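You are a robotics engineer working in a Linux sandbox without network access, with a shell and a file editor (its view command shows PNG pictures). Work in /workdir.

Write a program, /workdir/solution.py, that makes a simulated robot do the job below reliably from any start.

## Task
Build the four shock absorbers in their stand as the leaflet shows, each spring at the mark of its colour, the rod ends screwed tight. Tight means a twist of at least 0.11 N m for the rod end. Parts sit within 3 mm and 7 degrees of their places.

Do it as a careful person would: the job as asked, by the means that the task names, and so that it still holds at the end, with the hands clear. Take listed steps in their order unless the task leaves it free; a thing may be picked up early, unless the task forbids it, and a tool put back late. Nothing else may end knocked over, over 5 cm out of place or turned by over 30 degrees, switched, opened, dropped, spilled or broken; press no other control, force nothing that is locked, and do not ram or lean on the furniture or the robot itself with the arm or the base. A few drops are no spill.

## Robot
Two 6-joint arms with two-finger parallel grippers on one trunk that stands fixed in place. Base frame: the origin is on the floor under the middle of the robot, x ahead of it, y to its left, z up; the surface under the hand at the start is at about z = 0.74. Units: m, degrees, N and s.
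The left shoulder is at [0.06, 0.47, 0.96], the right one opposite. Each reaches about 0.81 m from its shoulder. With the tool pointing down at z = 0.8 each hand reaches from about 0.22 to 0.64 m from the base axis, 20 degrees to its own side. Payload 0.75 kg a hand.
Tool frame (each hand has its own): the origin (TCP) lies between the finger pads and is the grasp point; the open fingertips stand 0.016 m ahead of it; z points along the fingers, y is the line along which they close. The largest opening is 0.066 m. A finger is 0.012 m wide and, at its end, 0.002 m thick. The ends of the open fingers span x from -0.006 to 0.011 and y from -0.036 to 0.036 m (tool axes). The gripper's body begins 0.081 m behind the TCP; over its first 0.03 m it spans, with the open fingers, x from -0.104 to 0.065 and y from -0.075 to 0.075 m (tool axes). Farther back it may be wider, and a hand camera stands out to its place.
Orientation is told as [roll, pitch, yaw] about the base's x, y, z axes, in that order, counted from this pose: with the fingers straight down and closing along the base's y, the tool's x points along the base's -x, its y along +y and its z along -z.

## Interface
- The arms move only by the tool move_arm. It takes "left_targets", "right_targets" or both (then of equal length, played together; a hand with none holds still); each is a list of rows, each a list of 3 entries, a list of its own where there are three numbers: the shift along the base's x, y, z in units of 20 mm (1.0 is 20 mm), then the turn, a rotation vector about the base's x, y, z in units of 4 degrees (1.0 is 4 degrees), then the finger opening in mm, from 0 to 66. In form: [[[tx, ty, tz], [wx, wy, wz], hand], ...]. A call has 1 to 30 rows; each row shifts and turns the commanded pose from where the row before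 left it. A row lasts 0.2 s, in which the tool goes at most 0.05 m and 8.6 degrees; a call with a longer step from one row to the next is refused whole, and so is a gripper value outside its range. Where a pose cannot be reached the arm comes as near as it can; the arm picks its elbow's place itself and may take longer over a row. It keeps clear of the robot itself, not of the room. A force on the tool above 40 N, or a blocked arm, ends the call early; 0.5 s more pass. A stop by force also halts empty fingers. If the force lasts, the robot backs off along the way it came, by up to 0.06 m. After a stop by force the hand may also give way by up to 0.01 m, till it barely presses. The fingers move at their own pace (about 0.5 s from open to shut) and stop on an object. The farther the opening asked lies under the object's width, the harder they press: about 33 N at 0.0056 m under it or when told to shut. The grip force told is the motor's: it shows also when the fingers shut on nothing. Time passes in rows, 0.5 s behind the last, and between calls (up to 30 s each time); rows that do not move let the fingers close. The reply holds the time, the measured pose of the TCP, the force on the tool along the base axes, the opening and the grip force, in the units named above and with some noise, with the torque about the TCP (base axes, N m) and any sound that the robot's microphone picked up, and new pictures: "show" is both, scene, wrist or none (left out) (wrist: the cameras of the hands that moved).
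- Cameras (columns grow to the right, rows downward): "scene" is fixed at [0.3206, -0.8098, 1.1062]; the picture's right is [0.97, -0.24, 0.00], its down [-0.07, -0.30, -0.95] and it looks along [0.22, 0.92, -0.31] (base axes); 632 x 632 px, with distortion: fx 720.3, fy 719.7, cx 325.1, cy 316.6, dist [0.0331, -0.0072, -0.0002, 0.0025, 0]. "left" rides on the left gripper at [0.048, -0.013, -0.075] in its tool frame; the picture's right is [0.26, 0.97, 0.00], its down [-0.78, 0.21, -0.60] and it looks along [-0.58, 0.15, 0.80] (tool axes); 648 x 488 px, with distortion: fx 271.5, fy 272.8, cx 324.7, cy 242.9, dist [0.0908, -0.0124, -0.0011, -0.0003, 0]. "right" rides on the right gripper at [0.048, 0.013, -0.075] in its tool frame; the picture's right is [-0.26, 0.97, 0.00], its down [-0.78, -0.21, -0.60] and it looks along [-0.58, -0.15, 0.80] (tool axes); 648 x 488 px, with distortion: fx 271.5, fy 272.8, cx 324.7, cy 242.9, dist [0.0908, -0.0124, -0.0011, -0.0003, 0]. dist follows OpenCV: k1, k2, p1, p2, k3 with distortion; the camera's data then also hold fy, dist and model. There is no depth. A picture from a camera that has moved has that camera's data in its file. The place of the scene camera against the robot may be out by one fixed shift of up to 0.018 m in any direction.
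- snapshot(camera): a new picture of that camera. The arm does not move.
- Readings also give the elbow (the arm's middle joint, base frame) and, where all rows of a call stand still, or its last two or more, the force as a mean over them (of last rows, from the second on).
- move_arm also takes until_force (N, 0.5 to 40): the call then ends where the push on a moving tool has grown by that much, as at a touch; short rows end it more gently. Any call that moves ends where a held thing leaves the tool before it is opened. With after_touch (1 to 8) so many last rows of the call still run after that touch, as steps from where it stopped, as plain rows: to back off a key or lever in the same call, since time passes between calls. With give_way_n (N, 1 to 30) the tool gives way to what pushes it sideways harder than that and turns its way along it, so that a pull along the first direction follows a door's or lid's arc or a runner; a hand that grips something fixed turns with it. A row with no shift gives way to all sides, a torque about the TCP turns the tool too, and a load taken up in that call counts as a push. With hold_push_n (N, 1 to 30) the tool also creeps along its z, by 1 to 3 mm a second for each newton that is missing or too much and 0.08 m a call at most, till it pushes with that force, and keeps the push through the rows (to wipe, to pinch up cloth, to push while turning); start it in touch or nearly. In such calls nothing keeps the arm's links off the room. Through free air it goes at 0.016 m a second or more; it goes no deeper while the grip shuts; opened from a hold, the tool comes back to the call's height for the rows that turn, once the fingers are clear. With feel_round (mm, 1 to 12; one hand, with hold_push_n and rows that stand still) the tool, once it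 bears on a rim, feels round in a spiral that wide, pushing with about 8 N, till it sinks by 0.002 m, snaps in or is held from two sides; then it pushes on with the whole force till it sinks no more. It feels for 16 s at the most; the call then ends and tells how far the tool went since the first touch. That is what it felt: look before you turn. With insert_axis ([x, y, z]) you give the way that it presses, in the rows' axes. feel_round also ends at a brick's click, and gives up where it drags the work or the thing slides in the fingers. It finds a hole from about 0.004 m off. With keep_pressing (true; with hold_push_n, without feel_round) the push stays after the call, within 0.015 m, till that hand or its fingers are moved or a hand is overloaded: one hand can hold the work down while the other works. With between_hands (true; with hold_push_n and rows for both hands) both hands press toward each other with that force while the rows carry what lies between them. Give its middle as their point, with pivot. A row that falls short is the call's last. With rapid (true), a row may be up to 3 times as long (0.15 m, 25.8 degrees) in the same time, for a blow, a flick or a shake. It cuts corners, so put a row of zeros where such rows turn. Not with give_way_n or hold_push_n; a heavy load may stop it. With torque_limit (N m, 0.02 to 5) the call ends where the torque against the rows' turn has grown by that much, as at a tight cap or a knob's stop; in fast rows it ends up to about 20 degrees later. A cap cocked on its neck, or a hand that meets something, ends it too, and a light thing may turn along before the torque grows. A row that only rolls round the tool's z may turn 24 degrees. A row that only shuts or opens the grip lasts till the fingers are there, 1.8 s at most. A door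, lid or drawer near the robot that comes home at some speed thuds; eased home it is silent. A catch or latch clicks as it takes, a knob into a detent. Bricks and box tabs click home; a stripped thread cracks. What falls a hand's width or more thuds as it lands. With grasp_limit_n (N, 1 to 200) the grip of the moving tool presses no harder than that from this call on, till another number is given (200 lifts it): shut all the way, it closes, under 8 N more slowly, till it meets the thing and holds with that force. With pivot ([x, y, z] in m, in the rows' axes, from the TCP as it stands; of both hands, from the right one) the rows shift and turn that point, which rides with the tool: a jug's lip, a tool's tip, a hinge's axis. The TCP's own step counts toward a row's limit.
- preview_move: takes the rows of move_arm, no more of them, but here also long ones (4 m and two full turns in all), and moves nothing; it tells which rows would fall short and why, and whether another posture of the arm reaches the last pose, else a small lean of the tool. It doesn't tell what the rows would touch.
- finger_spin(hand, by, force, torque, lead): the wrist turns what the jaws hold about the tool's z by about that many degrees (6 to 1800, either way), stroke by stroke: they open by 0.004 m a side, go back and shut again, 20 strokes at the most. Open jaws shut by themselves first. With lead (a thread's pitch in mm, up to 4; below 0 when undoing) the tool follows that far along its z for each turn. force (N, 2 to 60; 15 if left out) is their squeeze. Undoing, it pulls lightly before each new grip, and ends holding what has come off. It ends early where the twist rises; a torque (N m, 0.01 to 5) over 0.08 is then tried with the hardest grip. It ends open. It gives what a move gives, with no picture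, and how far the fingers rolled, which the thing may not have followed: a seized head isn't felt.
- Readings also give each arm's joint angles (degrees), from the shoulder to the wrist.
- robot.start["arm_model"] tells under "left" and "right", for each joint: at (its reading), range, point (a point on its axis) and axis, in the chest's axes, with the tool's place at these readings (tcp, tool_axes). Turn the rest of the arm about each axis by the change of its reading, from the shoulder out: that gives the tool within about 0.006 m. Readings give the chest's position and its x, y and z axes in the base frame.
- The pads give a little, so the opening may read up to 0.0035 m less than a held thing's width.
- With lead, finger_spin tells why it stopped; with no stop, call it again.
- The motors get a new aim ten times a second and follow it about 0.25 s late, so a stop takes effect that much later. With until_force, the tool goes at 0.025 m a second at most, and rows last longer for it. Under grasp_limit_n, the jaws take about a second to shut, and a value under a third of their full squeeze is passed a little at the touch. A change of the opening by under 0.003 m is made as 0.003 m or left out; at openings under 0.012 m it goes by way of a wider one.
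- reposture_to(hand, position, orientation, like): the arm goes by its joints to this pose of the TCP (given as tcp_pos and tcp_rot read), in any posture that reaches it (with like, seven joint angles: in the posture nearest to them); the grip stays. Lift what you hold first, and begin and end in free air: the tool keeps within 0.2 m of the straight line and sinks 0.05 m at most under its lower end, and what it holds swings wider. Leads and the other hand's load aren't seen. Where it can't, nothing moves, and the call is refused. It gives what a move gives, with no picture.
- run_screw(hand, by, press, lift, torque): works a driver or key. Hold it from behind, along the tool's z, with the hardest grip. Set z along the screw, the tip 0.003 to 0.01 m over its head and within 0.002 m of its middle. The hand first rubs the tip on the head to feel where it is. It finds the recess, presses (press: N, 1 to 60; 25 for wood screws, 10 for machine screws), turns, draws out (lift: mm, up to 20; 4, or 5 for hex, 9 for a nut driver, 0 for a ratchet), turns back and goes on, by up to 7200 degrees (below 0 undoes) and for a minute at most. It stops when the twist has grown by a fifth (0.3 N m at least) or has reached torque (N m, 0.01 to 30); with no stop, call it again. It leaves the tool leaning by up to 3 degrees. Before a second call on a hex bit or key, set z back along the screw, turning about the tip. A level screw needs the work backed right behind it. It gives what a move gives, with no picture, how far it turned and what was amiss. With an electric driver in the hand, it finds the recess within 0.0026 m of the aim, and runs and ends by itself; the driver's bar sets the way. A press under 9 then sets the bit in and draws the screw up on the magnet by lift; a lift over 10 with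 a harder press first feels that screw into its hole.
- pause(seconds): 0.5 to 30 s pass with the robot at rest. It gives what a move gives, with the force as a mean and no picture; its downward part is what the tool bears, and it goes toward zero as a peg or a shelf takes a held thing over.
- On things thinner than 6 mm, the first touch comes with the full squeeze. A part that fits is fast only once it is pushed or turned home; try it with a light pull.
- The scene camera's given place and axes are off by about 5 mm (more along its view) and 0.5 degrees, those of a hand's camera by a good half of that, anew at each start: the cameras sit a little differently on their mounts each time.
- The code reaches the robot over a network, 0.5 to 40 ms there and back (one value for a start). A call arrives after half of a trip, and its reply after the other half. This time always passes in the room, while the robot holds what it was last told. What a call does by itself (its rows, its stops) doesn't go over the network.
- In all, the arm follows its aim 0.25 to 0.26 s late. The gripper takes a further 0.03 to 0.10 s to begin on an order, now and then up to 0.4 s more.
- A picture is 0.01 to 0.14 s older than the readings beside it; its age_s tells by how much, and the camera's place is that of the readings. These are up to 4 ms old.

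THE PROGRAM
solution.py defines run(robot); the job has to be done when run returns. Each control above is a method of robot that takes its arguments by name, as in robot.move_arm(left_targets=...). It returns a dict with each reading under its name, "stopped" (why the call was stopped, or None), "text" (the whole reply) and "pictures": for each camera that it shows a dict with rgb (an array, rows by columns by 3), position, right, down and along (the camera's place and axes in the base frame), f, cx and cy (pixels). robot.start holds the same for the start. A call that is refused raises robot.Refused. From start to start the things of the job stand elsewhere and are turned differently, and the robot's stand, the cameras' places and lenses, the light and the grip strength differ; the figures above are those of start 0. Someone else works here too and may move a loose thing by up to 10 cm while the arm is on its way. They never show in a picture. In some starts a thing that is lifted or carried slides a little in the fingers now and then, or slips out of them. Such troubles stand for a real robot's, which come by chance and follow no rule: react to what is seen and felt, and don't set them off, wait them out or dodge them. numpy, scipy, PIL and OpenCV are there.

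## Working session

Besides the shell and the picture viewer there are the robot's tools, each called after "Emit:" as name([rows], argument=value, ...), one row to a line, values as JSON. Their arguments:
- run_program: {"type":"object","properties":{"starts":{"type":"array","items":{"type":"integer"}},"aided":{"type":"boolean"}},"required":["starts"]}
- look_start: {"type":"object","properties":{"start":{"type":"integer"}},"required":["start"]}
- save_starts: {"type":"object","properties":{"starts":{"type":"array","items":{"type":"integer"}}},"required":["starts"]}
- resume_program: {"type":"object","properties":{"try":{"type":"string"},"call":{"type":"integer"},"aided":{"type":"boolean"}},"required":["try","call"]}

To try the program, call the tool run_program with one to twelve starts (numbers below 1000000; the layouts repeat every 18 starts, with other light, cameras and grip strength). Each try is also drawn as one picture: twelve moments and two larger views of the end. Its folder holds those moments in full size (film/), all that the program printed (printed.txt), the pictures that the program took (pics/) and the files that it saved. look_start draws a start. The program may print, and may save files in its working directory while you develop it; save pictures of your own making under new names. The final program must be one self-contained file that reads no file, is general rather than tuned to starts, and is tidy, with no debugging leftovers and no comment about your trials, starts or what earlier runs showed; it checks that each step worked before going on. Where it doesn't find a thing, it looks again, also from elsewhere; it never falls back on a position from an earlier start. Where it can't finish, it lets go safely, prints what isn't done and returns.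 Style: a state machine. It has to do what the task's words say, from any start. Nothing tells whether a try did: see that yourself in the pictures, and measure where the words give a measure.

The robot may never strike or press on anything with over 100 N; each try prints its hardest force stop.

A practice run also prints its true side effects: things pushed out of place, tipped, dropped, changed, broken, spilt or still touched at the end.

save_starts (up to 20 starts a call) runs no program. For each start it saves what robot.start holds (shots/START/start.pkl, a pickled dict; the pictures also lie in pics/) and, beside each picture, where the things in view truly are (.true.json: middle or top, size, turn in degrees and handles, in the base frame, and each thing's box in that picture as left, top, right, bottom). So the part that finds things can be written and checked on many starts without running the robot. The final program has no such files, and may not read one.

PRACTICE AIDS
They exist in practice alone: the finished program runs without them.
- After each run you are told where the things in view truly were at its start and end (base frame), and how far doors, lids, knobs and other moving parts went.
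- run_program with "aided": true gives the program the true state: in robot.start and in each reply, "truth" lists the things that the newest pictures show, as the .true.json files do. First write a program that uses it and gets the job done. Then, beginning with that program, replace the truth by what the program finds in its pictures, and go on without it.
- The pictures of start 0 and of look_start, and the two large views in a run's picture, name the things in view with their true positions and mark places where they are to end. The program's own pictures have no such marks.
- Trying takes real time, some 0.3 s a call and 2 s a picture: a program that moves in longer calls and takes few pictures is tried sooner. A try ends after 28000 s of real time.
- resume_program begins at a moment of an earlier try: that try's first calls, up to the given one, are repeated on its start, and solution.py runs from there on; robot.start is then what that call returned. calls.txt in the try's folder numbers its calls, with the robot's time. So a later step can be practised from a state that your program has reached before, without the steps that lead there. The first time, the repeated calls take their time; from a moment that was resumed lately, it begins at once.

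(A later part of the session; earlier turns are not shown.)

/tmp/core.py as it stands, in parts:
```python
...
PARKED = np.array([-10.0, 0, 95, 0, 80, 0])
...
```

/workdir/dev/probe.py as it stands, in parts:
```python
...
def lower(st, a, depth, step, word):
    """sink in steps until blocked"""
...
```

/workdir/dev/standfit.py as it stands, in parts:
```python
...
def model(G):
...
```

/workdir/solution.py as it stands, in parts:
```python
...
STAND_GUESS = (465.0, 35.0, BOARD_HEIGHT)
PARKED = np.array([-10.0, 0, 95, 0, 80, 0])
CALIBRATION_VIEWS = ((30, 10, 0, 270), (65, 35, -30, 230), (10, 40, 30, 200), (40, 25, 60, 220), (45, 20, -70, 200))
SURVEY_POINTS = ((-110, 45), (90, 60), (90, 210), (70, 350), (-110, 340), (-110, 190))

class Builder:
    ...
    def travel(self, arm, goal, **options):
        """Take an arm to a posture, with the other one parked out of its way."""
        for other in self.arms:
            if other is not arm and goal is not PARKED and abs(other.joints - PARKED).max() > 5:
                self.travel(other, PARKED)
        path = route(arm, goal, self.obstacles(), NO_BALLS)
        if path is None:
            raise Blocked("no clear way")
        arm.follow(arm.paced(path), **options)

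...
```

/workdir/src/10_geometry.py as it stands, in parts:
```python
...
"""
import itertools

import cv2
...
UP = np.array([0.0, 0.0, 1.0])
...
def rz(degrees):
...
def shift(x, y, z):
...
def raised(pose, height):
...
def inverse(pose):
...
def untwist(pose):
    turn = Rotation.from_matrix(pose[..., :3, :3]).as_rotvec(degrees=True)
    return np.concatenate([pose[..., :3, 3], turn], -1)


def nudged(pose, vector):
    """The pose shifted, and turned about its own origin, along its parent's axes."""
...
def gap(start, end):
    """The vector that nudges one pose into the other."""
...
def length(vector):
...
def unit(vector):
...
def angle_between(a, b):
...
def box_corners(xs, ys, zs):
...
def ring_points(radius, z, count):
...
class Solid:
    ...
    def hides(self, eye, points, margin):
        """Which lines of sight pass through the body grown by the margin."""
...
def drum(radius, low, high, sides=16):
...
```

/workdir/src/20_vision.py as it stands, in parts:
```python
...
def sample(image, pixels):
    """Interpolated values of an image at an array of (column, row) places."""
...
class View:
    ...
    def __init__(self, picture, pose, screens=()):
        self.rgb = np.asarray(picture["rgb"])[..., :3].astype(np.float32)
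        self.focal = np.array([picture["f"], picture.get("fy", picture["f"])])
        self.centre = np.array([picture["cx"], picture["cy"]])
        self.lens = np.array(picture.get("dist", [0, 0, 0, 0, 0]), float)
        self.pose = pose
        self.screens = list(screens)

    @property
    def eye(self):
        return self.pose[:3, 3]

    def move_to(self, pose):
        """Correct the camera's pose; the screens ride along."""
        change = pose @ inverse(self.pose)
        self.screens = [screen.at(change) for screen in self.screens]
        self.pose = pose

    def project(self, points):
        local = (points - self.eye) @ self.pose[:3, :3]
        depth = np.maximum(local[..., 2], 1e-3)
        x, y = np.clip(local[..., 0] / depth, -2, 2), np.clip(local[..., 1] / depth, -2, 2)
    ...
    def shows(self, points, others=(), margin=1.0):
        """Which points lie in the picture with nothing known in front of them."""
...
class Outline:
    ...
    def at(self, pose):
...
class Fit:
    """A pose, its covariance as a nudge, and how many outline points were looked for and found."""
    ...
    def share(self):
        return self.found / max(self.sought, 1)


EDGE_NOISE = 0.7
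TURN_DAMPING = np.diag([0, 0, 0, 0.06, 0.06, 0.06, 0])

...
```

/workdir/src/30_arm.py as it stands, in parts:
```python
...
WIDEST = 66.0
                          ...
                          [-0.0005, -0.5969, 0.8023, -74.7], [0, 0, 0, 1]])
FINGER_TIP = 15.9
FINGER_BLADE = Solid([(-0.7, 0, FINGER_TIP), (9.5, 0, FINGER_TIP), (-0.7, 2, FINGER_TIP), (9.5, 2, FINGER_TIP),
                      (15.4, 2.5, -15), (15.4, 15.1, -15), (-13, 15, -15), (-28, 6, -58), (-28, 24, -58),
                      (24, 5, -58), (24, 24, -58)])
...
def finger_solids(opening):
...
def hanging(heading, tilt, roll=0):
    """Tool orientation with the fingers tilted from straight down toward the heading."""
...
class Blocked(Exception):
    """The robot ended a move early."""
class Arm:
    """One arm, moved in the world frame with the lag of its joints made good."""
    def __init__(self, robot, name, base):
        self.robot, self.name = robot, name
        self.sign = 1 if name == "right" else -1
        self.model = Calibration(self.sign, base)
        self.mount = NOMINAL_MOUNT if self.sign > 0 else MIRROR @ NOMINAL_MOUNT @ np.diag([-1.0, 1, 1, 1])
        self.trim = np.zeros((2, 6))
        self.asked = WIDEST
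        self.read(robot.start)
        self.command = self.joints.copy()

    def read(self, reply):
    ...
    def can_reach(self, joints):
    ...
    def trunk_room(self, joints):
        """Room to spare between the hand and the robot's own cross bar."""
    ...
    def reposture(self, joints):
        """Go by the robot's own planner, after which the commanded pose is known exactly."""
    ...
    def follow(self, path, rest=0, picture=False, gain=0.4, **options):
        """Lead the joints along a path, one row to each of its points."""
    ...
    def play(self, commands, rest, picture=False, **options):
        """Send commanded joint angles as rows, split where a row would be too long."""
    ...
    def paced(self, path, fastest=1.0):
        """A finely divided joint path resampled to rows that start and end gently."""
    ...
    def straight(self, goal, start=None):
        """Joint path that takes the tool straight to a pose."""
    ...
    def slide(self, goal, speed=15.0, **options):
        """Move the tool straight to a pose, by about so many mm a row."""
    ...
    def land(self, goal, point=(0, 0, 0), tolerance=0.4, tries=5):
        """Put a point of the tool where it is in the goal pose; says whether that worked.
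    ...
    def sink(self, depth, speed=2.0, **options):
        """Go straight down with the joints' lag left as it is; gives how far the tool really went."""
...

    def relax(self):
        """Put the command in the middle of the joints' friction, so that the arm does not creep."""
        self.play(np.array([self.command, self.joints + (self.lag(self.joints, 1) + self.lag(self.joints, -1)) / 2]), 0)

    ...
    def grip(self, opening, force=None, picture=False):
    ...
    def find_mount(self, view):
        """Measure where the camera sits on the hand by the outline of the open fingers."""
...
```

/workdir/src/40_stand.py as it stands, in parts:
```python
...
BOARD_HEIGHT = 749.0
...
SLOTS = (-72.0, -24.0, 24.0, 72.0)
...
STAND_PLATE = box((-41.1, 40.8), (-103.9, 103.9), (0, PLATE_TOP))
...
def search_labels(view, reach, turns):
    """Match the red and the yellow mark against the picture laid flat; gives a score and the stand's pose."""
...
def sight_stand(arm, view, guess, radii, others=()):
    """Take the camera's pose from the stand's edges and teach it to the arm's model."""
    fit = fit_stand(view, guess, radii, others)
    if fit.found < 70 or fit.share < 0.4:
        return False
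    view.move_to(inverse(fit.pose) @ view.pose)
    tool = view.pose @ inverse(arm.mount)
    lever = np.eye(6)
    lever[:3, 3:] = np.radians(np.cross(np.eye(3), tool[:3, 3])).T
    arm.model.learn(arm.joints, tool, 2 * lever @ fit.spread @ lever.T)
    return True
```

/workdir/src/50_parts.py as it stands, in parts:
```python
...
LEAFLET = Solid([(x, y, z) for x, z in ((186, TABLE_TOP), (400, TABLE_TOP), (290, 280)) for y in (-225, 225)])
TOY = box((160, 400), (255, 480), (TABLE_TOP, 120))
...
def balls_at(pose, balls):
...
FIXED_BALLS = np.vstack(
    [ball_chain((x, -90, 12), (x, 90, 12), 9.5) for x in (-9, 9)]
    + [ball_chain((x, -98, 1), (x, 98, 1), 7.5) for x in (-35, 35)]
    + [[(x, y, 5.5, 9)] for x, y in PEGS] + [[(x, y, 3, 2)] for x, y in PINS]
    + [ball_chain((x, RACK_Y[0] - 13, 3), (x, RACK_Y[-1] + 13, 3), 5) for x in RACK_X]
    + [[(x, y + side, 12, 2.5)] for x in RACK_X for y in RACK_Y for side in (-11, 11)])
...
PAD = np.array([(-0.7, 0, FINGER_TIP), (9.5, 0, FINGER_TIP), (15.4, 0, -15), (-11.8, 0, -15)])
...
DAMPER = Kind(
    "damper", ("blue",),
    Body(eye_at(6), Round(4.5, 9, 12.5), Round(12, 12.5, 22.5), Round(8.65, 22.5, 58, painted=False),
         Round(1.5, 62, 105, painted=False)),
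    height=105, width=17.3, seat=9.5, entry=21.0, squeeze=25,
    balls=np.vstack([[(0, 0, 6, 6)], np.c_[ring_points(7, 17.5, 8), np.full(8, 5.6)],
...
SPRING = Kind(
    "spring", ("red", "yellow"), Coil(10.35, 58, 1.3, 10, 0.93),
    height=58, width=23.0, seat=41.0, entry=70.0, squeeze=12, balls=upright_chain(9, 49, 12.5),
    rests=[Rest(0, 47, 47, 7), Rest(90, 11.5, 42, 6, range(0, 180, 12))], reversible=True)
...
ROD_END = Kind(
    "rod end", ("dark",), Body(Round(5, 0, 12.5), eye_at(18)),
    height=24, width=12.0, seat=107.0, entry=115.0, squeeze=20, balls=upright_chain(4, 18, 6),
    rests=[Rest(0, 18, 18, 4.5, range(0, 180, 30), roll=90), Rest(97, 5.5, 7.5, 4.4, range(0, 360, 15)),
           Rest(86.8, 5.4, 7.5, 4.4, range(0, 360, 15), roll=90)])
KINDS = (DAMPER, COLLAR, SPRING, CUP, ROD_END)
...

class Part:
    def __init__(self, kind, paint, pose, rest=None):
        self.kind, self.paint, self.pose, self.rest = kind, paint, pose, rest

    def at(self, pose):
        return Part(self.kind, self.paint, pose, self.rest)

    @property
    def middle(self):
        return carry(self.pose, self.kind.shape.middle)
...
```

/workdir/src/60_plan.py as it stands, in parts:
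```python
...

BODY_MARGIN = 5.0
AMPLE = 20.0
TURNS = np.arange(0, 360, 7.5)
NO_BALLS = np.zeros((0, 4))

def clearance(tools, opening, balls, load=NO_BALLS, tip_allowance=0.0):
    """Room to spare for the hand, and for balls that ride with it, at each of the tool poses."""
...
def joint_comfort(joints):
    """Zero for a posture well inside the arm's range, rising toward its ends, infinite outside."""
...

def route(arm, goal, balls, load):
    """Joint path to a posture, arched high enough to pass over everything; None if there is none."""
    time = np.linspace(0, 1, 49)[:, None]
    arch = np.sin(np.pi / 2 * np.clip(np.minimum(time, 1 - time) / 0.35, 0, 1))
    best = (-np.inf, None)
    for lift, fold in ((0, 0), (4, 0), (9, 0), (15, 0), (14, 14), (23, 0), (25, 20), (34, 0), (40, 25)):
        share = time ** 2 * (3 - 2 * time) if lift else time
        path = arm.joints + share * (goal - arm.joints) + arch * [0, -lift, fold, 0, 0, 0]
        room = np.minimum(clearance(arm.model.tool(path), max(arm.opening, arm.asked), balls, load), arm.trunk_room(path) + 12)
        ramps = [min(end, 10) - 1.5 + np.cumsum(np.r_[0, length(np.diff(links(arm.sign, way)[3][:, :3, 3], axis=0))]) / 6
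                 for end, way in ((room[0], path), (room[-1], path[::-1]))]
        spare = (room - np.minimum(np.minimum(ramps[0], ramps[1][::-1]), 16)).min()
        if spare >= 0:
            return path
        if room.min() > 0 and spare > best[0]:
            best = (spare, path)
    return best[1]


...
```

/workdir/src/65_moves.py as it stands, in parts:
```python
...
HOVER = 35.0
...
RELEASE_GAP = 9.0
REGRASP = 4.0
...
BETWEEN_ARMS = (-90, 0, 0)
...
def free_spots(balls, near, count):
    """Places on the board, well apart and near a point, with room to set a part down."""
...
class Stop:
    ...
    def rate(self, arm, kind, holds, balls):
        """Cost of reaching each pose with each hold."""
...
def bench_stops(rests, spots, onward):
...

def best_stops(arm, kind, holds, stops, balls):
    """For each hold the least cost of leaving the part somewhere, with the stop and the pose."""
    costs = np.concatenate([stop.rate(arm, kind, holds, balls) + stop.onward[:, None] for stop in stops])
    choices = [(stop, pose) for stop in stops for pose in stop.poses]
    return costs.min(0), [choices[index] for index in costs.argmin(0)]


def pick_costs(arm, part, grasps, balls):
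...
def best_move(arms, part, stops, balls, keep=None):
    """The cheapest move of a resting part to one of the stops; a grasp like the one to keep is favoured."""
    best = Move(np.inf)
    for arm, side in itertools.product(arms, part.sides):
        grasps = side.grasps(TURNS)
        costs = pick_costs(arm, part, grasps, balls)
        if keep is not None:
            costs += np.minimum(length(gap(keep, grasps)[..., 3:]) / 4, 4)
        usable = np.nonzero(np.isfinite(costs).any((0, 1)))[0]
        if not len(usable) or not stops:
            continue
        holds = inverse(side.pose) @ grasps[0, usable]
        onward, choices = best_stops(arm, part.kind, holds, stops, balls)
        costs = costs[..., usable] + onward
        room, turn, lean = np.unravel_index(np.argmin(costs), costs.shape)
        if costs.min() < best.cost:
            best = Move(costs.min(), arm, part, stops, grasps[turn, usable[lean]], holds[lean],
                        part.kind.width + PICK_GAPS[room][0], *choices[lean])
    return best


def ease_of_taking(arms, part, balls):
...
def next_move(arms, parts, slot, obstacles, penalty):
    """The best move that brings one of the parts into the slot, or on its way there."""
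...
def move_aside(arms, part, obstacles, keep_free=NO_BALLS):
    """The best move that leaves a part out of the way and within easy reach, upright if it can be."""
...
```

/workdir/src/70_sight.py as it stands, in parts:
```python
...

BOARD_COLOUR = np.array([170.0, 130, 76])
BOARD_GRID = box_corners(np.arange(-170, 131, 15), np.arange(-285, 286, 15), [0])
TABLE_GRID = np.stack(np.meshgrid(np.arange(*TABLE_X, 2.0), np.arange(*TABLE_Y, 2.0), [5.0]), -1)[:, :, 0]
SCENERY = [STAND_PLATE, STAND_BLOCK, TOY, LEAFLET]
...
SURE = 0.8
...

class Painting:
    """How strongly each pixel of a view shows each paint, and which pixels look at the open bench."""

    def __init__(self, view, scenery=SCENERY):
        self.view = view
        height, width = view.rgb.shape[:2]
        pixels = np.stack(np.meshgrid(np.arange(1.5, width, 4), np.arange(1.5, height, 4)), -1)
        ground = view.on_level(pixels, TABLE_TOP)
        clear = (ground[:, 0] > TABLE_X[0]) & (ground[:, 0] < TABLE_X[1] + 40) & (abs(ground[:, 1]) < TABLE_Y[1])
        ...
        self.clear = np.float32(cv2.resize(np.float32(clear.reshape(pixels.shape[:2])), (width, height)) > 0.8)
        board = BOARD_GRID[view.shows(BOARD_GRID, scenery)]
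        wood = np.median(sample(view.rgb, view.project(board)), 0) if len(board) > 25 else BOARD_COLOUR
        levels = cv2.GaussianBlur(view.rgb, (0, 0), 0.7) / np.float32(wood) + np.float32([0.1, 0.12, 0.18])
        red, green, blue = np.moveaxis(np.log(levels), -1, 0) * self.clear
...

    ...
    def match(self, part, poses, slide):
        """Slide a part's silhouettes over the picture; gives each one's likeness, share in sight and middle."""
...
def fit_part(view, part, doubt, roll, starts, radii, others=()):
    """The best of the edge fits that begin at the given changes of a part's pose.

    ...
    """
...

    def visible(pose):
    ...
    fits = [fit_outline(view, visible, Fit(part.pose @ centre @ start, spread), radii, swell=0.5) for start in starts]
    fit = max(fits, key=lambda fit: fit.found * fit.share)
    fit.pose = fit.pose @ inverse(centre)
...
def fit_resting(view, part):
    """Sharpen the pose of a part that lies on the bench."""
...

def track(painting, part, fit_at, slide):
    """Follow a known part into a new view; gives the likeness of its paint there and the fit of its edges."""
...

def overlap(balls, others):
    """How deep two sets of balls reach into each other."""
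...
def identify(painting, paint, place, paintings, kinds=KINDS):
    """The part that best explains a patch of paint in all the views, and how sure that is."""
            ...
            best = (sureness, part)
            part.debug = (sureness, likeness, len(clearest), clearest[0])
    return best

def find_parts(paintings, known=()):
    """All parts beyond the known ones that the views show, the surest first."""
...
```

View /tmp/a.png

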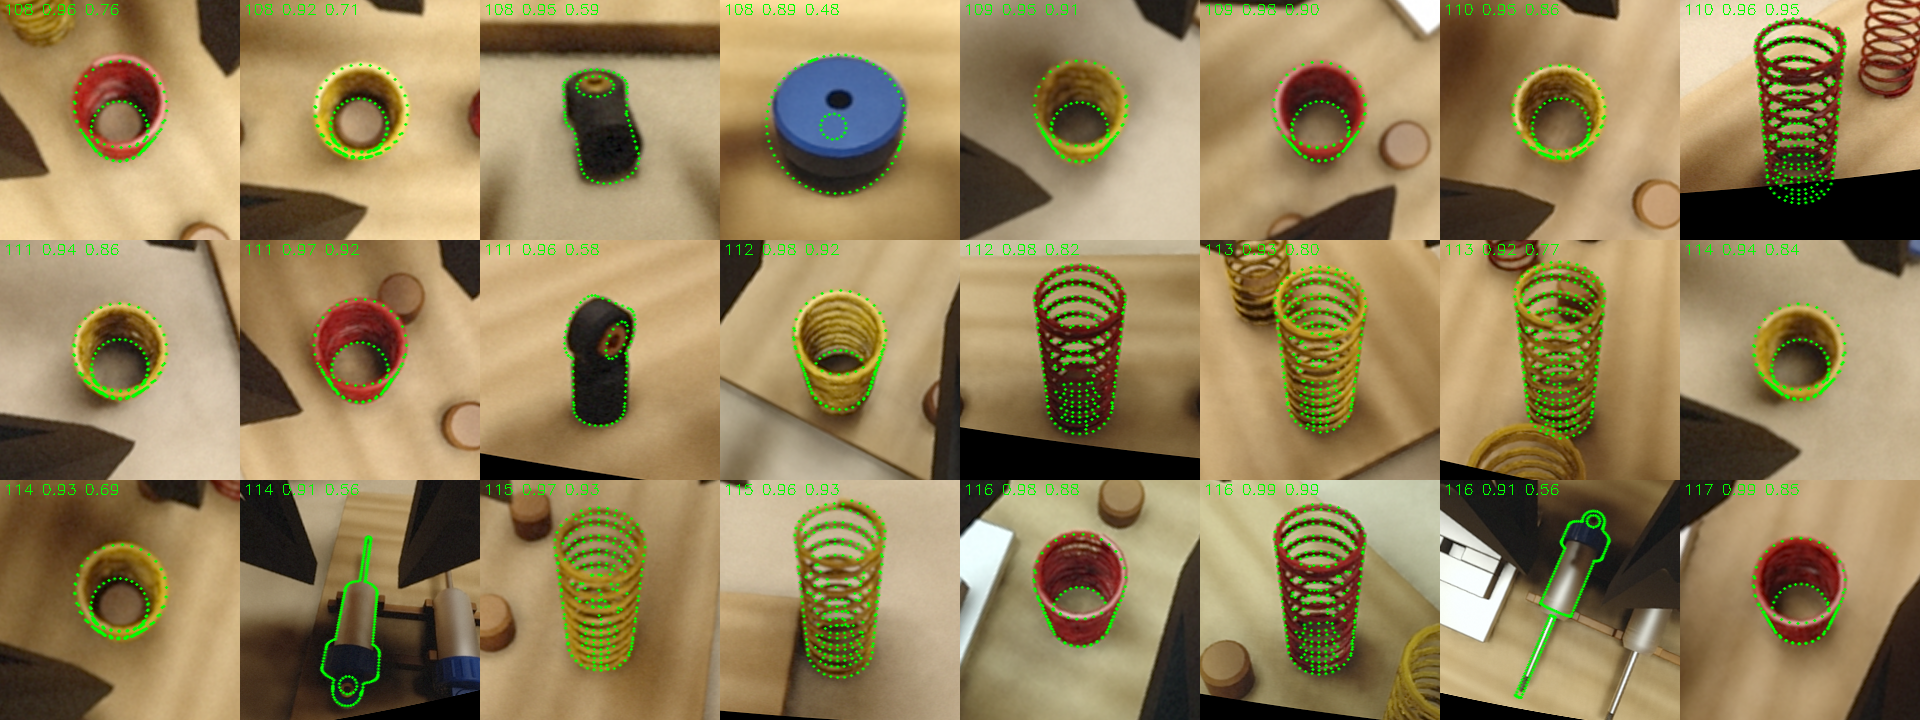

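```bash
cd /workdir; python - <<'EOF'
p='/workdir/src/10_geometry.py'; s=open(p).read()
s=s.replace("import itertools\n","import collections\nimport copy\nimport enum\nimport itertools\n")
open(p,'w').write(s)

p='/workdir/src/50_parts.py'; s=open(p).read()
s=s.replace("height=24, width=12.0, seat=107.0,","height=24, width=12.0, seat=111.5,")
s=s.replace('''        self.kind, self.paint, self.pose, self.rest = kind, paint, pose, rest
''','''        self.kind, self.paint, self.pose, self.rest = kind, paint, pose, rest
        self.sureness = 1.0
''')
s=s.replace('''class Part:
''','''def paint_for(kind, slot):
    return kind.paints[0 if slot > 0 else -1]


class Part:
    """A part and its pose; rest tells how it lies on the bench, and is None in the hand or the stand."""

''')
open(p,'w').write(s)

p='/workdir/src/40_stand.py'; s=open(p).read()
s=s.replace('''    if fit.found < 70 or fit.share < 0.4:
        return False
''','''    change = gap(guess.pose, fit.pose)
    if fit.found < 70 or fit.share < 0.4 or change @ np.linalg.solve(guess.spread, change) > 16:
        return False
''')
open(p,'w').write(s)

p='/workdir/src/70_sight.py'; s=open(p).read()
s=s.replace('''            part.debug = (sureness, likeness, len(clearest), clearest[0])
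''','''            part.sureness = sureness
''')
s=s.replace('''    def __init__(self, view, scenery=SCENERY):
        self.view = view
''','''    def __init__(self, view, wood, scenery):
        self.view = view
''')
s=s.replace('''        board = BOARD_GRID[view.shows(BOARD_GRID, scenery)]
        wood = np.median(sample(view.rgb, view.project(board)), 0) if len(board) > 25 else BOARD_COLOUR
''','')
s=s.replace('''BOARD_COLOUR = np.array([170.0, 130, 76])
''','')
s=s.replace('''class Painting:''','''def board_colours(view):
    return sample(view.rgb, view.project(BOARD_GRID[view.shows(BOARD_GRID, SCENERY)]))


class Painting:''')
a=s.index("def track("); b=s.index("def overlap(")
s=s[:a]+'''def track(painting, part):
    """Look for a resting part where it was last seen; None if it is not there."""
    view, middle = painting.view, part.middle
    likeness, share, middles = painting.match(part, [part.pose], 8)
    way = middles[0] - view.eye
    step = view.eye + way * (middle[2] - view.eye[2]) / min(way[2], -1) - middle
    fit = max((fit_resting(view, part.at(shift(*move) @ part.pose)) for move in (step, np.zeros(3))), key=Fit.merit)
    found = part.at(fit.pose) if likeness[0] > 0.7 and share[0] > 0.3 and fit.share > 0.42 else None
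    if fit.share < 0.62 and part.kind is not DAMPER:
        sureness, other = identify(painting, part.paint, middle, [painting], [part.kind])
        if sureness > SURE and (found is None or fit_resting(view, other).merit() > 1.5 * fit.merit()):
            return other
    return found


HELD_DOUBT = (2.5, 0.3, 2.5, 1, 8, 1)
SLIPS = [twist((x, 0, z, 0, turn, 0)) for turn in (0, 15, -15, 32, -32)
         for x, z in ((0, 0), (5, 0), (-5, 0), (0, 6), (0, -6))]


def clamped(pose, contact):
    """A part's pose in the tool frame once the jaws have centred it and set its axis along their pads."""
    axis = pose[:3, 2]
    turn = np.degrees(np.cross(axis, unit(axis * [1, 0, 1])))
    held = nudged(pose @ shift(0, 0, contact), np.r_[0, 0, 0, turn])
    held[1, 3] = 0
    return held @ shift(0, 0, -contact)


def fit_held(view, mount, part):
    """Measure a part's pose in the tool frame, also where it has slid or swung between the pads."""
    own = copy.copy(view)
    own.move_to(mount)
    starts = rz(np.arange(0, 360, 60)) if part.kind is SPRING else [np.eye(4)]

    def attempt(pose, starts):
        return fit_part(own, part.at(pose), HELD_DOUBT, 30 if part.kind is SPRING else 3, starts, (9, 6, 4, 2.5, 2))

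    fit = attempt(part.pose, starts)
    if fit.share < 0.6:
        pivot = shift(*PAD_POINT)
        slid = max((attempt(pivot @ slip @ inverse(pivot) @ part.pose, starts[::3]) for slip in SLIPS), key=Fit.merit)
        if slid.merit() > 1.3 * fit.merit():
            fit = attempt(slid.pose, starts)
    return fit


'''+s[b:]
s=s.replace("max(fits, key=lambda fit: fit.found * fit.share)","max(fits, key=Fit.merit)")
open(p,'w').write(s)

p='/workdir/src/20_vision.py'; s=open(p).read()
s=s.replace('''        return self.found / max(self.sought, 1)
''','''        return self.found / max(self.sought, 1)

    def merit(self):
        return self.found * self.share
''')
open(p,'w').write(s)

p='/workdir/src/30_arm.py'; s=open(p).read()
s=s.replace("FINGER_TIP = 15.9\n","FINGER_TIP = 15.9\nPAD_POINT = (4.0, 0.0, 12.0)\n")
s=s.replace('''        self.asked = WIDEST
''','''        self.asked = WIDEST
        self.wood = None
''')
s=s.replace('''    def relax(self):''','''    def descend(self, goal, rise, point=PAD_POINT):
        """Come straight down on a pose from so far above it, and stay there."""
        self.slide(raised(goal, rise + 2), 12)
        self.land(raised(goal, rise), point, 0.5)
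        for _ in range(3):
            left = self.tool[2, 3] - goal[2, 3]
            if left < 0.7 or self.sink(left, 3) < 0.2 * left:
                break
        self.relax()

    def relax(self):''')
open(p,'w').write(s)

p='/workdir/src/60_plan.py'; s=open(p).read()
s=s.replace('''def route(arm, goal, balls, load):
    """Joint path to a posture, arched high enough to pass over everything; None if there is none."""''','''def climb(arm, joints, load):
    """Joint path straight up from a posture, till the hand and its load would pass over any loose part."""
    tool = arm.model.tool(joints)
    lowest = balls_at(tool, np.vstack([load, [(4, 0, FINGER_TIP, 5)]])) @ [0, 0, 1, -1]
    path = arm.model.joints(np.array([raised(tool, rise) for rise in np.arange(0, max(OVER_PARTS - lowest.min(), 1), 4)]))
    fine = arm.can_reach(path) & (abs(np.diff(path, axis=0, prepend=path[:1])).max(1) < 15)
    return np.vstack([joints, path[1:][np.logical_and.accumulate(fine[1:])]])


def route(arm, start, goal, balls, load):
    """Joint path between postures, arched high enough to pass over everything; None if there is none."""''')
s=s.replace("path = arm.joints + share * (goal - arm.joints) +","path = start + share * (goal - start) +")
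s=s.replace("AMPLE = 20.0\n","AMPLE = 20.0\nOVER_PARTS = 72.0\n")
s=s.rstrip('\n')+'''


CELLS = box_corners(np.arange(-220, 181, 20), np.arange(-590, 591, 20), [5])
CELLS = CELLS[np.all([solid.distance(CELLS) > 0 for solid in (STAND_PLATE, TOY, LEAFLET)], 0)]


def overlooks(arm, scenery):
    """Postures with the camera above the bench, the camera's place in each, and how well it sees each cell."""
    eyes = box_corners(np.arange(-170, 111, 70), arm.sign * np.arange(75, -500, -60), [245])
    turned = np.concatenate([hanging(arm.sign * heading, tilt, np.arange(-90, 91, 45))
                             for heading, tilt in ((40, 0), (40, 18), (0, 22), (80, 22), (40, 36))])
    tools = np.tile(turned, (len(eyes), 1, 1, 1))
    tools[..., :3, 3] = eyes[:, None] - turned[:, :3, :3] @ arm.mount[:3, 3]
    joints = arm.model.joints(tools)
    which, turn = np.nonzero(joint_comfort(joints) < 1)
    ticks = np.linspace(-1.2, 1.2, 97)
    ways = box_corners(ticks, ticks, [1])
    free = (abs(ways[:, :2]) < [1.02, 0.78]).all(1)
    for solid in finger_solids(WIDEST):
        free &= ~solid.hides(arm.mount[:3, 3], carry(arm.mount, 300 * ways), 5)
    local = carry(inverse(tools[which, turn] @ arm.mount), CELLS)
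    index = np.clip((local[..., :2] / np.maximum(local[..., 2:], 1) + 1.2) * 40 + 0.5, 0, 96).astype(int)
    quality = np.array([np.clip((58 - angle_between(eye - CELLS, UP)) / 16, 0, 1)
                        * ~np.any([solid.hides(eye, CELLS, 8) for solid in scenery], 0) for eye in eyes])
    return joints[which, turn], eyes[which], quality[which] * free.reshape(97, 97)[index[..., 0], index[..., 1]]


def plan_views(arms, wanted, least, balls, scenery, used):
    """Arms and postures that see the cells as often as wanted, and how often they do.

    A view has to add least cells; used holds the camera's places so far, which are not taken twice.
    """
    options = [overlooks(arm, scenery) for arm in arms]
    owners = [arm for arm, option in zip(arms, options) for _ in option[0]]
    postures, eyes, quality = (np.concatenate(column) for column in zip(*options))
    usable = np.array([tuple(eye) not in used for eye in eyes])
    chosen, seen = [], np.zeros(len(CELLS))
    while True:
        gain = np.minimum(quality, np.maximum(wanted - seen, 0)).sum(1) * usable
        best = np.argmax(gain * (1 - abs(postures[:, 5]) / 900))
        if gain[best] < least:
            break
        arm, usable[best] = owners[best], False
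        if min(clearance(arm.model.tool(postures[best]), WIDEST, balls), arm.trunk_room(postures[best]) + 8) > 15:
            chosen.append(best)
            seen += quality[best]
            usable &= (eyes != eyes[best]).any(1)
            used.add(tuple(eyes[best]))
    views = []
    for arm in sorted(arms, key=lambda arm: -abs(arm.joints - PARKED).max()):
        own, last = [index for index in chosen if owners[index] is arm], arm.joints
        while own:
            nearest = min(own, key=lambda index: abs(postures[index] - last).max())
            own.remove(nearest)
            last = postures[nearest]
            views.append((arm, last))
    return views, seen

'''
s=s.replace("BODY_MARGIN = 5.0\n","PARKED = np.array([-10.0, 0, 95, 0, 80, 0])\nBODY_MARGIN = 5.0\n")
open(p,'w').write(s)
EOF
cat > src/75_screw.py <<'EOF'

# ---------------------------------------------------------------- screwing

EYE_HEIGHT = 18.0
EYE_IN_TOOL = (0.0, 0.0, 12.5)
THREAD_PITCH, THREAD_ANGLE = 0.7, 2150.0
FREE_ANGLE, MOST_ANGLE = 1650.0, 3300.0
FORK, LIGHT_PINCH, FIRM_PINCH = 21.0, 4.5, 2.5
WRIST_STIFFNESS = 0.18
TIGHT = 0.21


def screwing_posture(arm, eye):
    """The least tilt at which an arm gets its last joint's axis through a rod end's eye, and that posture."""
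    toward = eye - arm.model.tool(arm.joints * 0)[:3, 3]
    for tilt in np.arange(0, 17):
        tool = shift(*eye) @ hanging(np.degrees(np.arctan2(toward[1], toward[0])), tilt) @ shift(*-np.array(EYE_IN_TOOL))
        joints = arm.model.joints(np.array([tool, raised(tool, 12)]))
        if (joints[:, 2] > (34 if tilt < 8 else 27)).all():
            return tilt, arm.model.joints(tool @ rz(-arm.sign * joints[0, 5]))
    return np.inf, None


def fork_angle(arm, posture, hole):
    """The last joint's angle at which the jaws close on the flats of an eye whose hole points the given way."""
    angles = np.arange(-90.0, 90)
    tools = arm.model.tool(np.c_[np.tile(posture[:5], (len(angles), 1)), angles])
    return angles[np.argmax(abs(unit(tools[:, :2, 1]) @ hole[:2]))]


class Screwing:
    """Turns a rod end down in half turns of the last joint, and feels its twist by that joint's lag."""

    def __init__(self, arm, posture, turned):
        self.arm, self.posture, self.turned = arm, posture, turned
        self.free_lags = [0.6]

    @property
    def angle(self):
        return self.arm.sign * self.arm.command[5]

    @property
    def lag(self):
        return self.angle - self.arm.sign * self.arm.joints[5]

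    @property
    def twist(self):
        return WRIST_STIFFNESS * (self.lag - np.median(self.free_lags))

    def turn(self, degrees):
        self.arm.roll(degrees, rest=2)
        self.turned += degrees

    def pinch(self, opening):
        """Shut on the eye; says whether the jaws lie on its flats."""
        self.arm.grip(opening, 200)
        return opening + 0.5 < self.arm.opening < 8.8

    def return_stroke(self):
        """Let go, follow the thread down, steer against the arm's creep, and roll back."""
        arm = self.arm
        arm.grip(FORK)
        sunk = THREAD_PITCH * min(self.turned, THREAD_ANGLE) / 360
        error = arm.model.joints(raised(arm.model.tool(self.posture), -sunk)) - arm.joints
        arm.play(np.array([arm.command, arm.command + np.r_[np.clip(0.7 * error[:5], -0.4, 0.4), 0]]), 0)
        arm.roll(-180)

    def stroke(self):
        """Turn on to the end of the half turn; says whether the rod end has come tight."""
        if self.turned + 90 - self.angle < FREE_ANGLE:
            self.turn(90 - self.angle)
            if self.twist < 0.1:
                self.free_lags.append(self.lag)
            return False
        firm = 0
        while self.angle < (150 if self.twist > 0.06 else 89):
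            self.turn(4 if self.twist > 0.06 else 15)
            firm = firm + 1 if self.twist > TIGHT - 0.06 else 0
            if firm > 1 and self.twist > TIGHT:
                return True
        return False

EOF
cat > src/80_job.py <<'EOF'

# ---------------------------------------------------------------- the job

STAND_GUESS = (465.0, 35.0, BOARD_HEIGHT)
CALIBRATION_VIEWS = ((30, 10, 0, 270), (65, 35, -30, 230), (10, 40, 30, 200), (40, 25, 60, 220), (45, 20, -70, 200))
STACK_TOPS = (0, 68, 68, 100, 107, 133)
FIT_OFFSETS = np.vstack([np.zeros(3), ring_points(2.0, 0, 6)[[0, 3, 1, 4, 2, 5]], carry(rz(30), ring_points(3.5, 0, 6))])
NEARBY = 150.0
PATIENCE = 8


class State(enum.Enum):
    CALIBRATE = enum.auto()
    SURVEY = enum.auto()
    CHOOSE = enum.auto()
    APPROACH = enum.auto()
    PICK = enum.auto()
    CARRY = enum.auto()
    SET_DOWN = enum.auto()
    FIT = enum.auto()
    CHECK = enum.auto()
    SCREW = enum.auto()
    RECOVER = enum.auto()
    FINISH = enum.auto()
    DONE = enum.auto()


class Builder:
    """The state machine. Each state is the method of its name, and returns the next state."""

    def __init__(self, robot):
        self.robot = robot
        self.arms = [Arm(robot, name, shift(*-np.array(STAND_GUESS))) for name in ("left", "right")]
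        self.arm = self.arms[0]
        self.loose = []
        self.stacks = {slot: [] for slot in SLOTS}
        self.turned = dict.fromkeys(SLOTS, 0.0)
        self.tight = set()
        self.abandoned = {}
        self.setbacks = collections.Counter()
        self.regrasps = collections.Counter()
        self.slot = SLOTS[0]
        self.move = self.held = self.focus = None
        self.tidied = []

    # ------------------------------------------------------------ what is known

    @property
    def built(self):
        return [part for stack in self.stacks.values() for part in stack]

    @property
    def open_slots(self):
        return [slot for slot in SLOTS if slot not in self.tight and slot not in self.abandoned]

    @property
    def task(self):
        return self.slot, len(self.stacks[self.slot])

    @property
    def stack_solids(self):
        return [drum(13, 0, STACK_TOPS[len(stack)]).at(shift(0, slot, 0)) for slot, stack in self.stacks.items() if stack]

    def obstacles(self, but=None):
        return np.vstack([FIXED_BALLS] + [part.balls for part in self.loose + self.built if part is not but])

    def lacking(self, parts):
        """How many parts of each kind and paint the job still needs beyond these."""
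        needed = [(kind, paint_for(kind, slot)) for slot in self.open_slots for kind in KINDS[len(self.stacks[slot]):]]
        return collections.Counter(needed) - collections.Counter((part.kind, part.paint) for part in parts)

    def setback(self, reason):
        """Count a failed step; a shock absorber that fails too often at one step is left as it is."""
        self.setbacks[self.task] += 1
        if self.setbacks[self.task] > PATIENCE:
            self.abandoned[self.slot] = reason

    # ------------------------------------------------------------ moving and looking

    def travel(self, arm, goal, **options):
        """Take an arm to a posture, with the other one parked out of its way."""
        for other in self.arms:
            if other is not arm and goal is not PARKED and abs(other.joints - PARKED).max() > 5:
                self.travel(other, PARKED)
        self.arm = arm
        load = self.held.balls if self.held else NO_BALLS
        up, down = climb(arm, arm.joints, load), climb(arm, goal, load)[::-1]
        if length(gap(arm.tool, arm.model.tool(goal))) < 25:
            up, down = up[:1], down[-1:]
        over = route(arm, up[-1], down[0], self.obstacles(), load)
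        if over is None:
            raise Blocked("no clear way")
        legs = [arm.paced(path, pace) for path, pace in ((up, 0.6), (over, 1), (down, 0.6)) if len(path) > 1]
        arm.follow(np.vstack(legs), **options)

    def look(self, arm):
        """The hand camera's view, with the camera's pose taken from the stand where that shows."""
        view = arm.view()
        others = self.stack_solids + ([self.held.solid.at(arm.tool)] if self.held else [])
        sight_stand(arm, view, Fit(np.eye(4), [2.5, 2.5, 2.5, 0.8, 0.8, 0.8]), (6, 4, 2.5, 2), others)
        return view

    def look_from(self, arm, posture):
        self.travel(arm, posture, rest=2, picture=True)
        return self.look(arm)

    def paint(self, arm, view):
        return Painting(view, arm.wood, SCENERY + self.stack_solids)

    def measure_held(self, view):
        """Bring the held part's pose in the hand up to date; says whether it is still there."""
        if self.arm.opening < max(self.held.kind.width - 8, 3):
            return False
        fit = fit_held(view, self.arm.mount, self.held)
        if fit.share > 0.4:
            self.held = self.held.at(fit.pose)
        return True

    def release(self):
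        """Open the fingers and rise clear of the part."""
        arm, width = self.arm, self.held.kind.width
        arm.relax()
        roomy = clearance(arm.tool, width + 16, self.obstacles(), tip_allowance=AMPLE) > 2
        arm.grip(width + (16 if roomy else RELEASE_GAP))
        self.held = None
        arm.slide(raised(arm.tool, self.move.stop.rises[-1] + 8), 8, rest=1, picture=True)

    def press_down(self, level):
        """Lower the held part in small steps till it bears or its foot is under the level; gives the foot's height."""
        arm, behind = self.arm, 0.0
        while True:
            height = carry(arm.tool, self.held.pose[:3, 3])[2]
            if behind > 4 or height < level:
                return height
            step = 5.0 if height - level > 12 and behind < 2 else 2.5
            behind = 0.9 * behind + step - arm.sink(step)

    def lose_part(self, place):
        self.held, self.focus = None, place
        self.setback("the part was lost")
        return State.SURVEY

    # ------------------------------------------------------------ states

    def calibrate(self):
        """Find the stand, and view it from several sides to learn each arm's errors."""
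        for arm in self.arms:
            self.arm = arm
            arm.find_mount(arm.view())
            arm.reposture(PARKED)
        for arm in self.arms:
            colours = []
            for heading, tilt, roll, distance in CALIBRATION_VIEWS * 2:
                tool = hanging(arm.sign * heading, tilt, arm.sign * roll)
                tool[:3, 3] = -tool[:3, :3] @ (arm.mount[:3, 3] + distance * unit(np.array([-0.25, -0.1 * arm.sign, 1])))
                self.travel(arm, arm.model.joints(tool), rest=2, picture=True)
                view = arm.view()
                guess = Fit(np.eye(4), [8, 8, 8, 3, 3, 3]) if colours else Fit(
                    search_labels(view, 110, np.arange(-9, 10, 3))[1], [8, 8, 20, 6, 6, 3])
                if sight_stand(arm, view, guess, (10, 8, 6, 4, 2.5, 2)):
                    colours.append(board_colours(view))
                if len(colours) == len(CALIBRATION_VIEWS):
                    break
            if len(colours) < 3:
                self.abandoned = dict.fromkeys(SLOTS, "the stand was not found")
                return State.FINISH
            arm.wood = np.median(np.vstack(colours), 0)
        return State.SURVEY

    def survey(self):
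        """Look over the bench, first round the focus and then ever wider, till no part is lacking."""
        if self.focus is None:
            first = (CELLS[:, 1] > -440) & (CELLS[:, 1] < 340)
            self.loose = []
        else:
            first = length((CELLS - self.focus)[:, :2]) < NEARBY
            self.loose = [part for part in self.loose if length((part.middle - self.focus)[:2]) > NEARBY - 50]
        paintings, found, used, seen = [], [], set(), np.zeros(len(CELLS))
        for wanted, least in ((2 * first, 10), (1.5 + 1.5 * first, 8), (3.0 + first, 4)):
            for arm in self.arms:
                arm.asked = WIDEST
            views, more = plan_views(self.arms, wanted - seen, least, self.obstacles(), SCENERY + self.stack_solids, used)
            seen += more
            paintings += [self.paint(arm, self.look_from(arm, posture)) for arm, posture in views]
            found = find_parts(paintings, self.loose + self.built)
            if not self.lacking(self.loose + [part for part in found if part.sureness > SURE]):
                break
        for part in found:
            if self.lacking(self.loose)[part.kind, part.paint]:
                self.loose.append(part)
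        self.focus = None
        return State.CHOOSE

    def choose(self):
        """Take the leaflet's next step: each kind of part goes on all four before the next kind."""
        if not self.open_slots:
            return State.FINISH
        self.slot = min(self.open_slots, key=lambda slot: len(self.stacks[slot]) % len(KINDS) if self.stacks[slot] else 0)
        if len(self.stacks[self.slot]) == len(KINDS):
            return State.SCREW
        kind = KINDS[len(self.stacks[self.slot])]
        parts = [part for part in self.loose if part.kind is kind and part.paint == paint_for(kind, self.slot)]
        if not parts:
            self.setbacks[self.task] += PATIENCE // 2
            self.setback(f"no {kind.name} was found")
            return State.CHOOSE if self.slot in self.abandoned else State.SURVEY
        self.move = self.rescue() or next_move(self.arms, parts, self.slot, self.obstacles,
                                               REGRASP * (1 + self.regrasps[self.task]))
        if np.isfinite(self.move.cost):
            return State.APPROACH
        self.move = self.unblock(parts)
        if self.move:
            return State.APPROACH
        self.focus = parts[0].middle
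        self.setbacks[self.task] += 2
        self.setback(f"the {kind.name} could not be reached")
        return State.SURVEY

    def rescue(self):
        """A move for a part that the growing stacks would put out of reach, if there is one."""
        for part in self.loose:
            if any(length(part.middle - place) < 10 for place in self.tidied):
                continue
            self.tidied.append(part.middle)
            stage = KINDS.index(part.kind)
            later = np.vstack([FIXED_BALLS] + [other.balls for other in self.loose if KINDS.index(other.kind) > stage]
                              + [balls_at(shift(0, slot, kind.seat), kind.balls) for kind in KINDS[:stage + 1] for slot in SLOTS])
            ease = ease_of_taking(self.arms, part, later)
            if ease > 6 and ease > ease_of_taking(self.arms, part, self.obstacles(part)) + 4:
                move = move_aside(self.arms, part, self.obstacles)
                if np.isfinite(move.cost):
                    return move
        return None

    def unblock(self, parts):
        """A move that takes away a loose part which keeps the hand from one of these parts."""
        for part in parts:
            for other in sorted(self.loose, key=lambda other: length(other.middle - part.middle))[1:6]:
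                rest = np.vstack([FIXED_BALLS] + [one.balls for one in self.loose + self.built if one not in (part, other)])
                if ease_of_taking(self.arms, part, rest) < ease_of_taking(self.arms, part, self.obstacles(part)) - 1:
                    move = move_aside(self.arms, other, self.obstacles, np.r_[part.middle, 70])
                    if np.isfinite(move.cost):
                        self.setback("parts were in the way")
                        return move
        return None

    def approach(self):
        """Hover over the part, and aim the grasp by where the hand's camera sees it now."""
        for _ in range(3):
            move = self.move
            arm, part = move.arm, move.part
            arm.asked = move.opening
            view = self.look_from(arm, arm.model.joints(raised(move.grasp, HOVER)))
            seen = track(self.paint(arm, view), part)
            if seen is None:
                self.focus = part.middle
                self.setback(f"the {part.kind.name} was not where it had been seen")
                return State.SURVEY
            self.loose[self.loose.index(part)] = seen
            self.move = best_move([arm], seen, move.stops, self.obstacles(seen), keep=move.grasp)
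            if not np.isfinite(self.move.cost):
                self.setback(f"the {part.kind.name} could not be reached")
                return State.CHOOSE
            change = gap(move.grasp, self.move.grasp)
            if length(change[:3]) < 15 and length(change[3:]) < 17:
                return State.PICK
        self.setback(f"the {part.kind.name} could not be reached")
        return State.CHOOSE

    def pick(self):
        move, arm = self.move, self.arm
        part = move.part
        arm.asked = move.opening
        top = (part.balls @ [0, 0, 1, 1]).max()
        arm.descend(move.grasp, np.clip(top + 3 - carry(move.grasp, PAD)[:, 2].min(), 10, HOVER - 5))
        arm.grip(0, part.kind.squeeze)
        self.loose.remove(part)
        pose = inverse(arm.tool) @ move.grasp @ inverse(move.hold)
        self.held = Part(part.kind, part.paint, clamped(pose, part.rest.contact))
        arm.slide(raised(arm.tool, HOVER), 8, rest=1, picture=True)
        return State.CARRY if self.measure_held(self.look(arm)) else self.lose_part(part.middle)

    def carry(self):
        """Take the held part above its stop, which is chosen anew by how the part lies in the hand."""
        arm, move = self.arm, self.move
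        for _ in range(3):
            hold = inverse(self.held.pose)
            costs, choices = best_stops(arm, self.held.kind, hold[None], move.stops, self.obstacles(), move.goal @ move.hold)
            if not np.isfinite(costs[0]):
                move.stops = bench_stops(self.held.kind.rests, free_spots(self.obstacles(), BETWEEN_ARMS, 6), 0.0)
                continue
            move.hold, (move.stop, move.goal) = hold, choices[0]
            start = arm.tool[:3, 3]
            view = self.look_from(arm, arm.model.joints(raised(move.goal @ hold, move.stop.rises[-1])))
            if not self.measure_held(view):
                return self.lose_part((start + arm.tool[:3, 3]) / 2)
            change = gap(inverse(hold), self.held.pose)
            if length(change[:3]) < 5 and angle_between(hold[2, :3], self.held.pose[:3, 2]) < 6:
                return State.SET_DOWN if move.stop.rest else State.FIT
        raise Blocked("the held part can't be brought to its place")

    def aim(self):
        """The tool's pose that puts the held part at the goal, as near as can be to the pose planned."""
        move = self.move
        tools = move.goal @ rz(np.arange(-180, 180) if self.held.kind is not DAMPER else [0]) @ inverse(self.held.pose)
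        return tools[np.argmin(length(gap(move.goal @ move.hold, tools)[:, 3:]))]

    def set_down(self):
        arm, move, held = self.arm, self.move, self.held
        tool = self.aim()
        arm.slide(raised(tool, 10), 12)
        arm.land(raised(tool, 8), held.pose[:3, 3], 1.0)
        self.press_down(move.goal[2, 3] - 1.5)
        place = (arm.tool @ held.pose)[:3, 3]
        pose = tool @ held.pose
        self.release()
        self.loose.append(Part(held.kind, held.paint, shift(*(place - pose[:3, 3])[:2], 0) @ pose, move.stop.rest))
        self.regrasps[self.task] += 1
        return State.CHOOSE

    def fit(self):
        """Lower the held part onto its damper or into its slot; where it bears too early, lift it and try beside."""
        arm, kind = self.arm, self.held.kind
        for offset in FIT_OFFSETS:
            tool = shift(*offset) @ self.aim()
            above = raised(tool, kind.entry + 4 - kind.seat)
            arm.slide(raised(above, 2), 8)
            arm.land(above, self.held.pose[:3, 3])
            height = self.press_down(kind.seat - (2 if kind is ROD_END else 0))
            if height < kind.seat + min((kind.entry - kind.seat) / 2, 3):
                part = self.held.at(raised(arm.tool @ self.held.pose, kind.seat - height))
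                self.stacks[self.slot].append(part.at(self.aim() @ self.held.pose))
                self.release()
                return State.CHECK
            arm.slide(raised(arm.tool, kind.entry + 6 - height), 4, rest=1, picture=True)
            if not self.measure_held(self.look(arm)):
                return self.lose_part(arm.tool[:3, 3])
        raise Blocked(f"the {kind.name} would not go on")

    def check(self):
        self.look(self.arm)
        return State.CHOOSE

    def screw(self):
        slot = self.slot
        rod_end = self.stacks[slot][-1]
        eye = np.array([0, slot, ROD_END.seat + EYE_HEIGHT])
        arm = min(self.arms, key=lambda arm: screwing_posture(arm, eye)[0])
        arm.asked = FORK
        for back in (45, 25):
            posture = screwing_posture(arm, eye)[1]
            forked = np.r_[posture[:5], fork_angle(arm, posture, rod_end.pose[:3, 0])]
            self.look_from(arm, arm.model.joints(arm.model.tool(forked) @ shift(0, 0, -back)))
        posture = screwing_posture(arm, eye)[1]
        forked = np.r_[posture[:5], fork_angle(arm, posture, rod_end.pose[:3, 0])]
        arm.descend(arm.model.tool(forked), 10, EYE_IN_TOOL)
        screwing = Screwing(arm, posture, self.turned[slot])
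        while screwing.turned < MOST_ANGLE:
            if not screwing.pinch(LIGHT_PINCH if screwing.turned + 180 < FREE_ANGLE else FIRM_PINCH):
                break
            if screwing.stroke():
                self.tight.add(slot)
                break
            screwing.return_stroke()
        self.turned[slot] = screwing.turned
        rod_end.pose = rod_end.pose.copy()
        arm.grip(FORK)
        arm.slide(arm.tool @ shift(0, 0, -35), 8, rest=1, picture=True)
        self.look(arm)
        if slot not in self.tight:
            self.setback("the rod end did not come tight")
        return State.CHOOSE

    def recover(self):
        """After a move was cut short: rise, and have the robot take a posture that is known exactly."""
        arm = self.arm
        if self.held and arm.opening < max(self.held.kind.width - 8, 3):
            self.held, self.focus = None, arm.tool[:3, 3]
        up = arm.straight(raised(arm.tool, max(150 - arm.tool[2, 3], 10)))
        up = up[np.logical_and.accumulate(np.isfinite(up).all(1))]
        if len(up) > 1:
            arm.follow(arm.paced(up, 0.3), gain=0)
        self.travel(arm, PARKED, gain=0)
        arm.reposture(PARKED)
        if self.held:
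            return State.CARRY
        return State.CHOOSE if self.focus is None else State.SURVEY

    def finish(self):
        for arm in self.arms:
            self.travel(arm, PARKED)
        for number, slot in enumerate(SLOTS, 1):
            if slot not in self.tight:
                print(f"Shock absorber {number} is not finished: {self.abandoned.get(slot)}.")
        return State.DONE

    def step(self, state):
        try:
            return getattr(self, state.name.lower())()
        except (Blocked, self.robot.Refused) as trouble:
            self.setback(str(trouble))
            if sum(self.setbacks.values()) > 5 * PATIENCE:
                return State.DONE
            return State.RECOVER


def run(robot):
    builder, state = Builder(robot), State.CALIBRATE
    while state is not State.DONE:
        state = builder.step(state)
EOF
python - <<'EOF'
p='/workdir/src/65_moves.py'; s=open(p).read()
s=s.replace('''def best_stops(arm, kind, holds, stops, balls):
    """For each hold the least cost of leaving the part somewhere, with the stop and the pose."""
    costs = np.concatenate([stop.rate(arm, kind, holds, balls) + stop.onward[:, None] for stop in stops])
''','''def departure(keep, tools):
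    """Cost of giving up a planned tool pose for these."""
    return 0 if keep is None else np.minimum(length(gap(keep, tools)[..., 3:]) / 5, 3)


def best_stops(arm, kind, holds, stops, balls, keep=None):
    """For each hold the least cost of leaving the part somewhere, with the stop and the pose."""
    costs = np.concatenate([stop.rate(arm, kind, holds, balls) + stop.onward[:, None]
                            + departure(keep, stop.poses[:, None] @ holds) for stop in stops])
''')
s=s.replace('''        costs = pick_costs(arm, part, grasps, balls)
        if keep is not None:
            costs += np.minimum(length(gap(keep, grasps)[..., 3:]) / 4, 4)
''','''        costs = pick_costs(arm, part, grasps, balls) + departure(keep, grasps)
''')
open(p,'w').write(s)
p='/workdir/src/10_geometry.py'; s=open(p).read()
s=s.replace('''    turn = Rotation.from_matrix(pose[..., :3, :3]).as_rotvec(degrees=True)
    return np.concatenate([pose[..., :3, 3], turn], -1)''','''    turn = Rotation.from_matrix(pose[..., :3, :3].reshape(-1, 3, 3)).as_rotvec(degrees=True)
    return np.concatenate([pose[..., :3, 3], turn.reshape(pose.shape[:-2] + (3,))], -1)''')
open(p,'w').write(s)
p='/workdir/src/50_parts.py'; s=open(p).read()
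s=s.replace('''    @property
    def sides(self):''','''    @property
    def solid(self):
        return drum(self.kind.width / 2, 0, self.kind.height, 8).at(self.pose)

    @property
    def sides(self):''')
open(p,'w').write(s)
EOF
```

```text
(no output)
```

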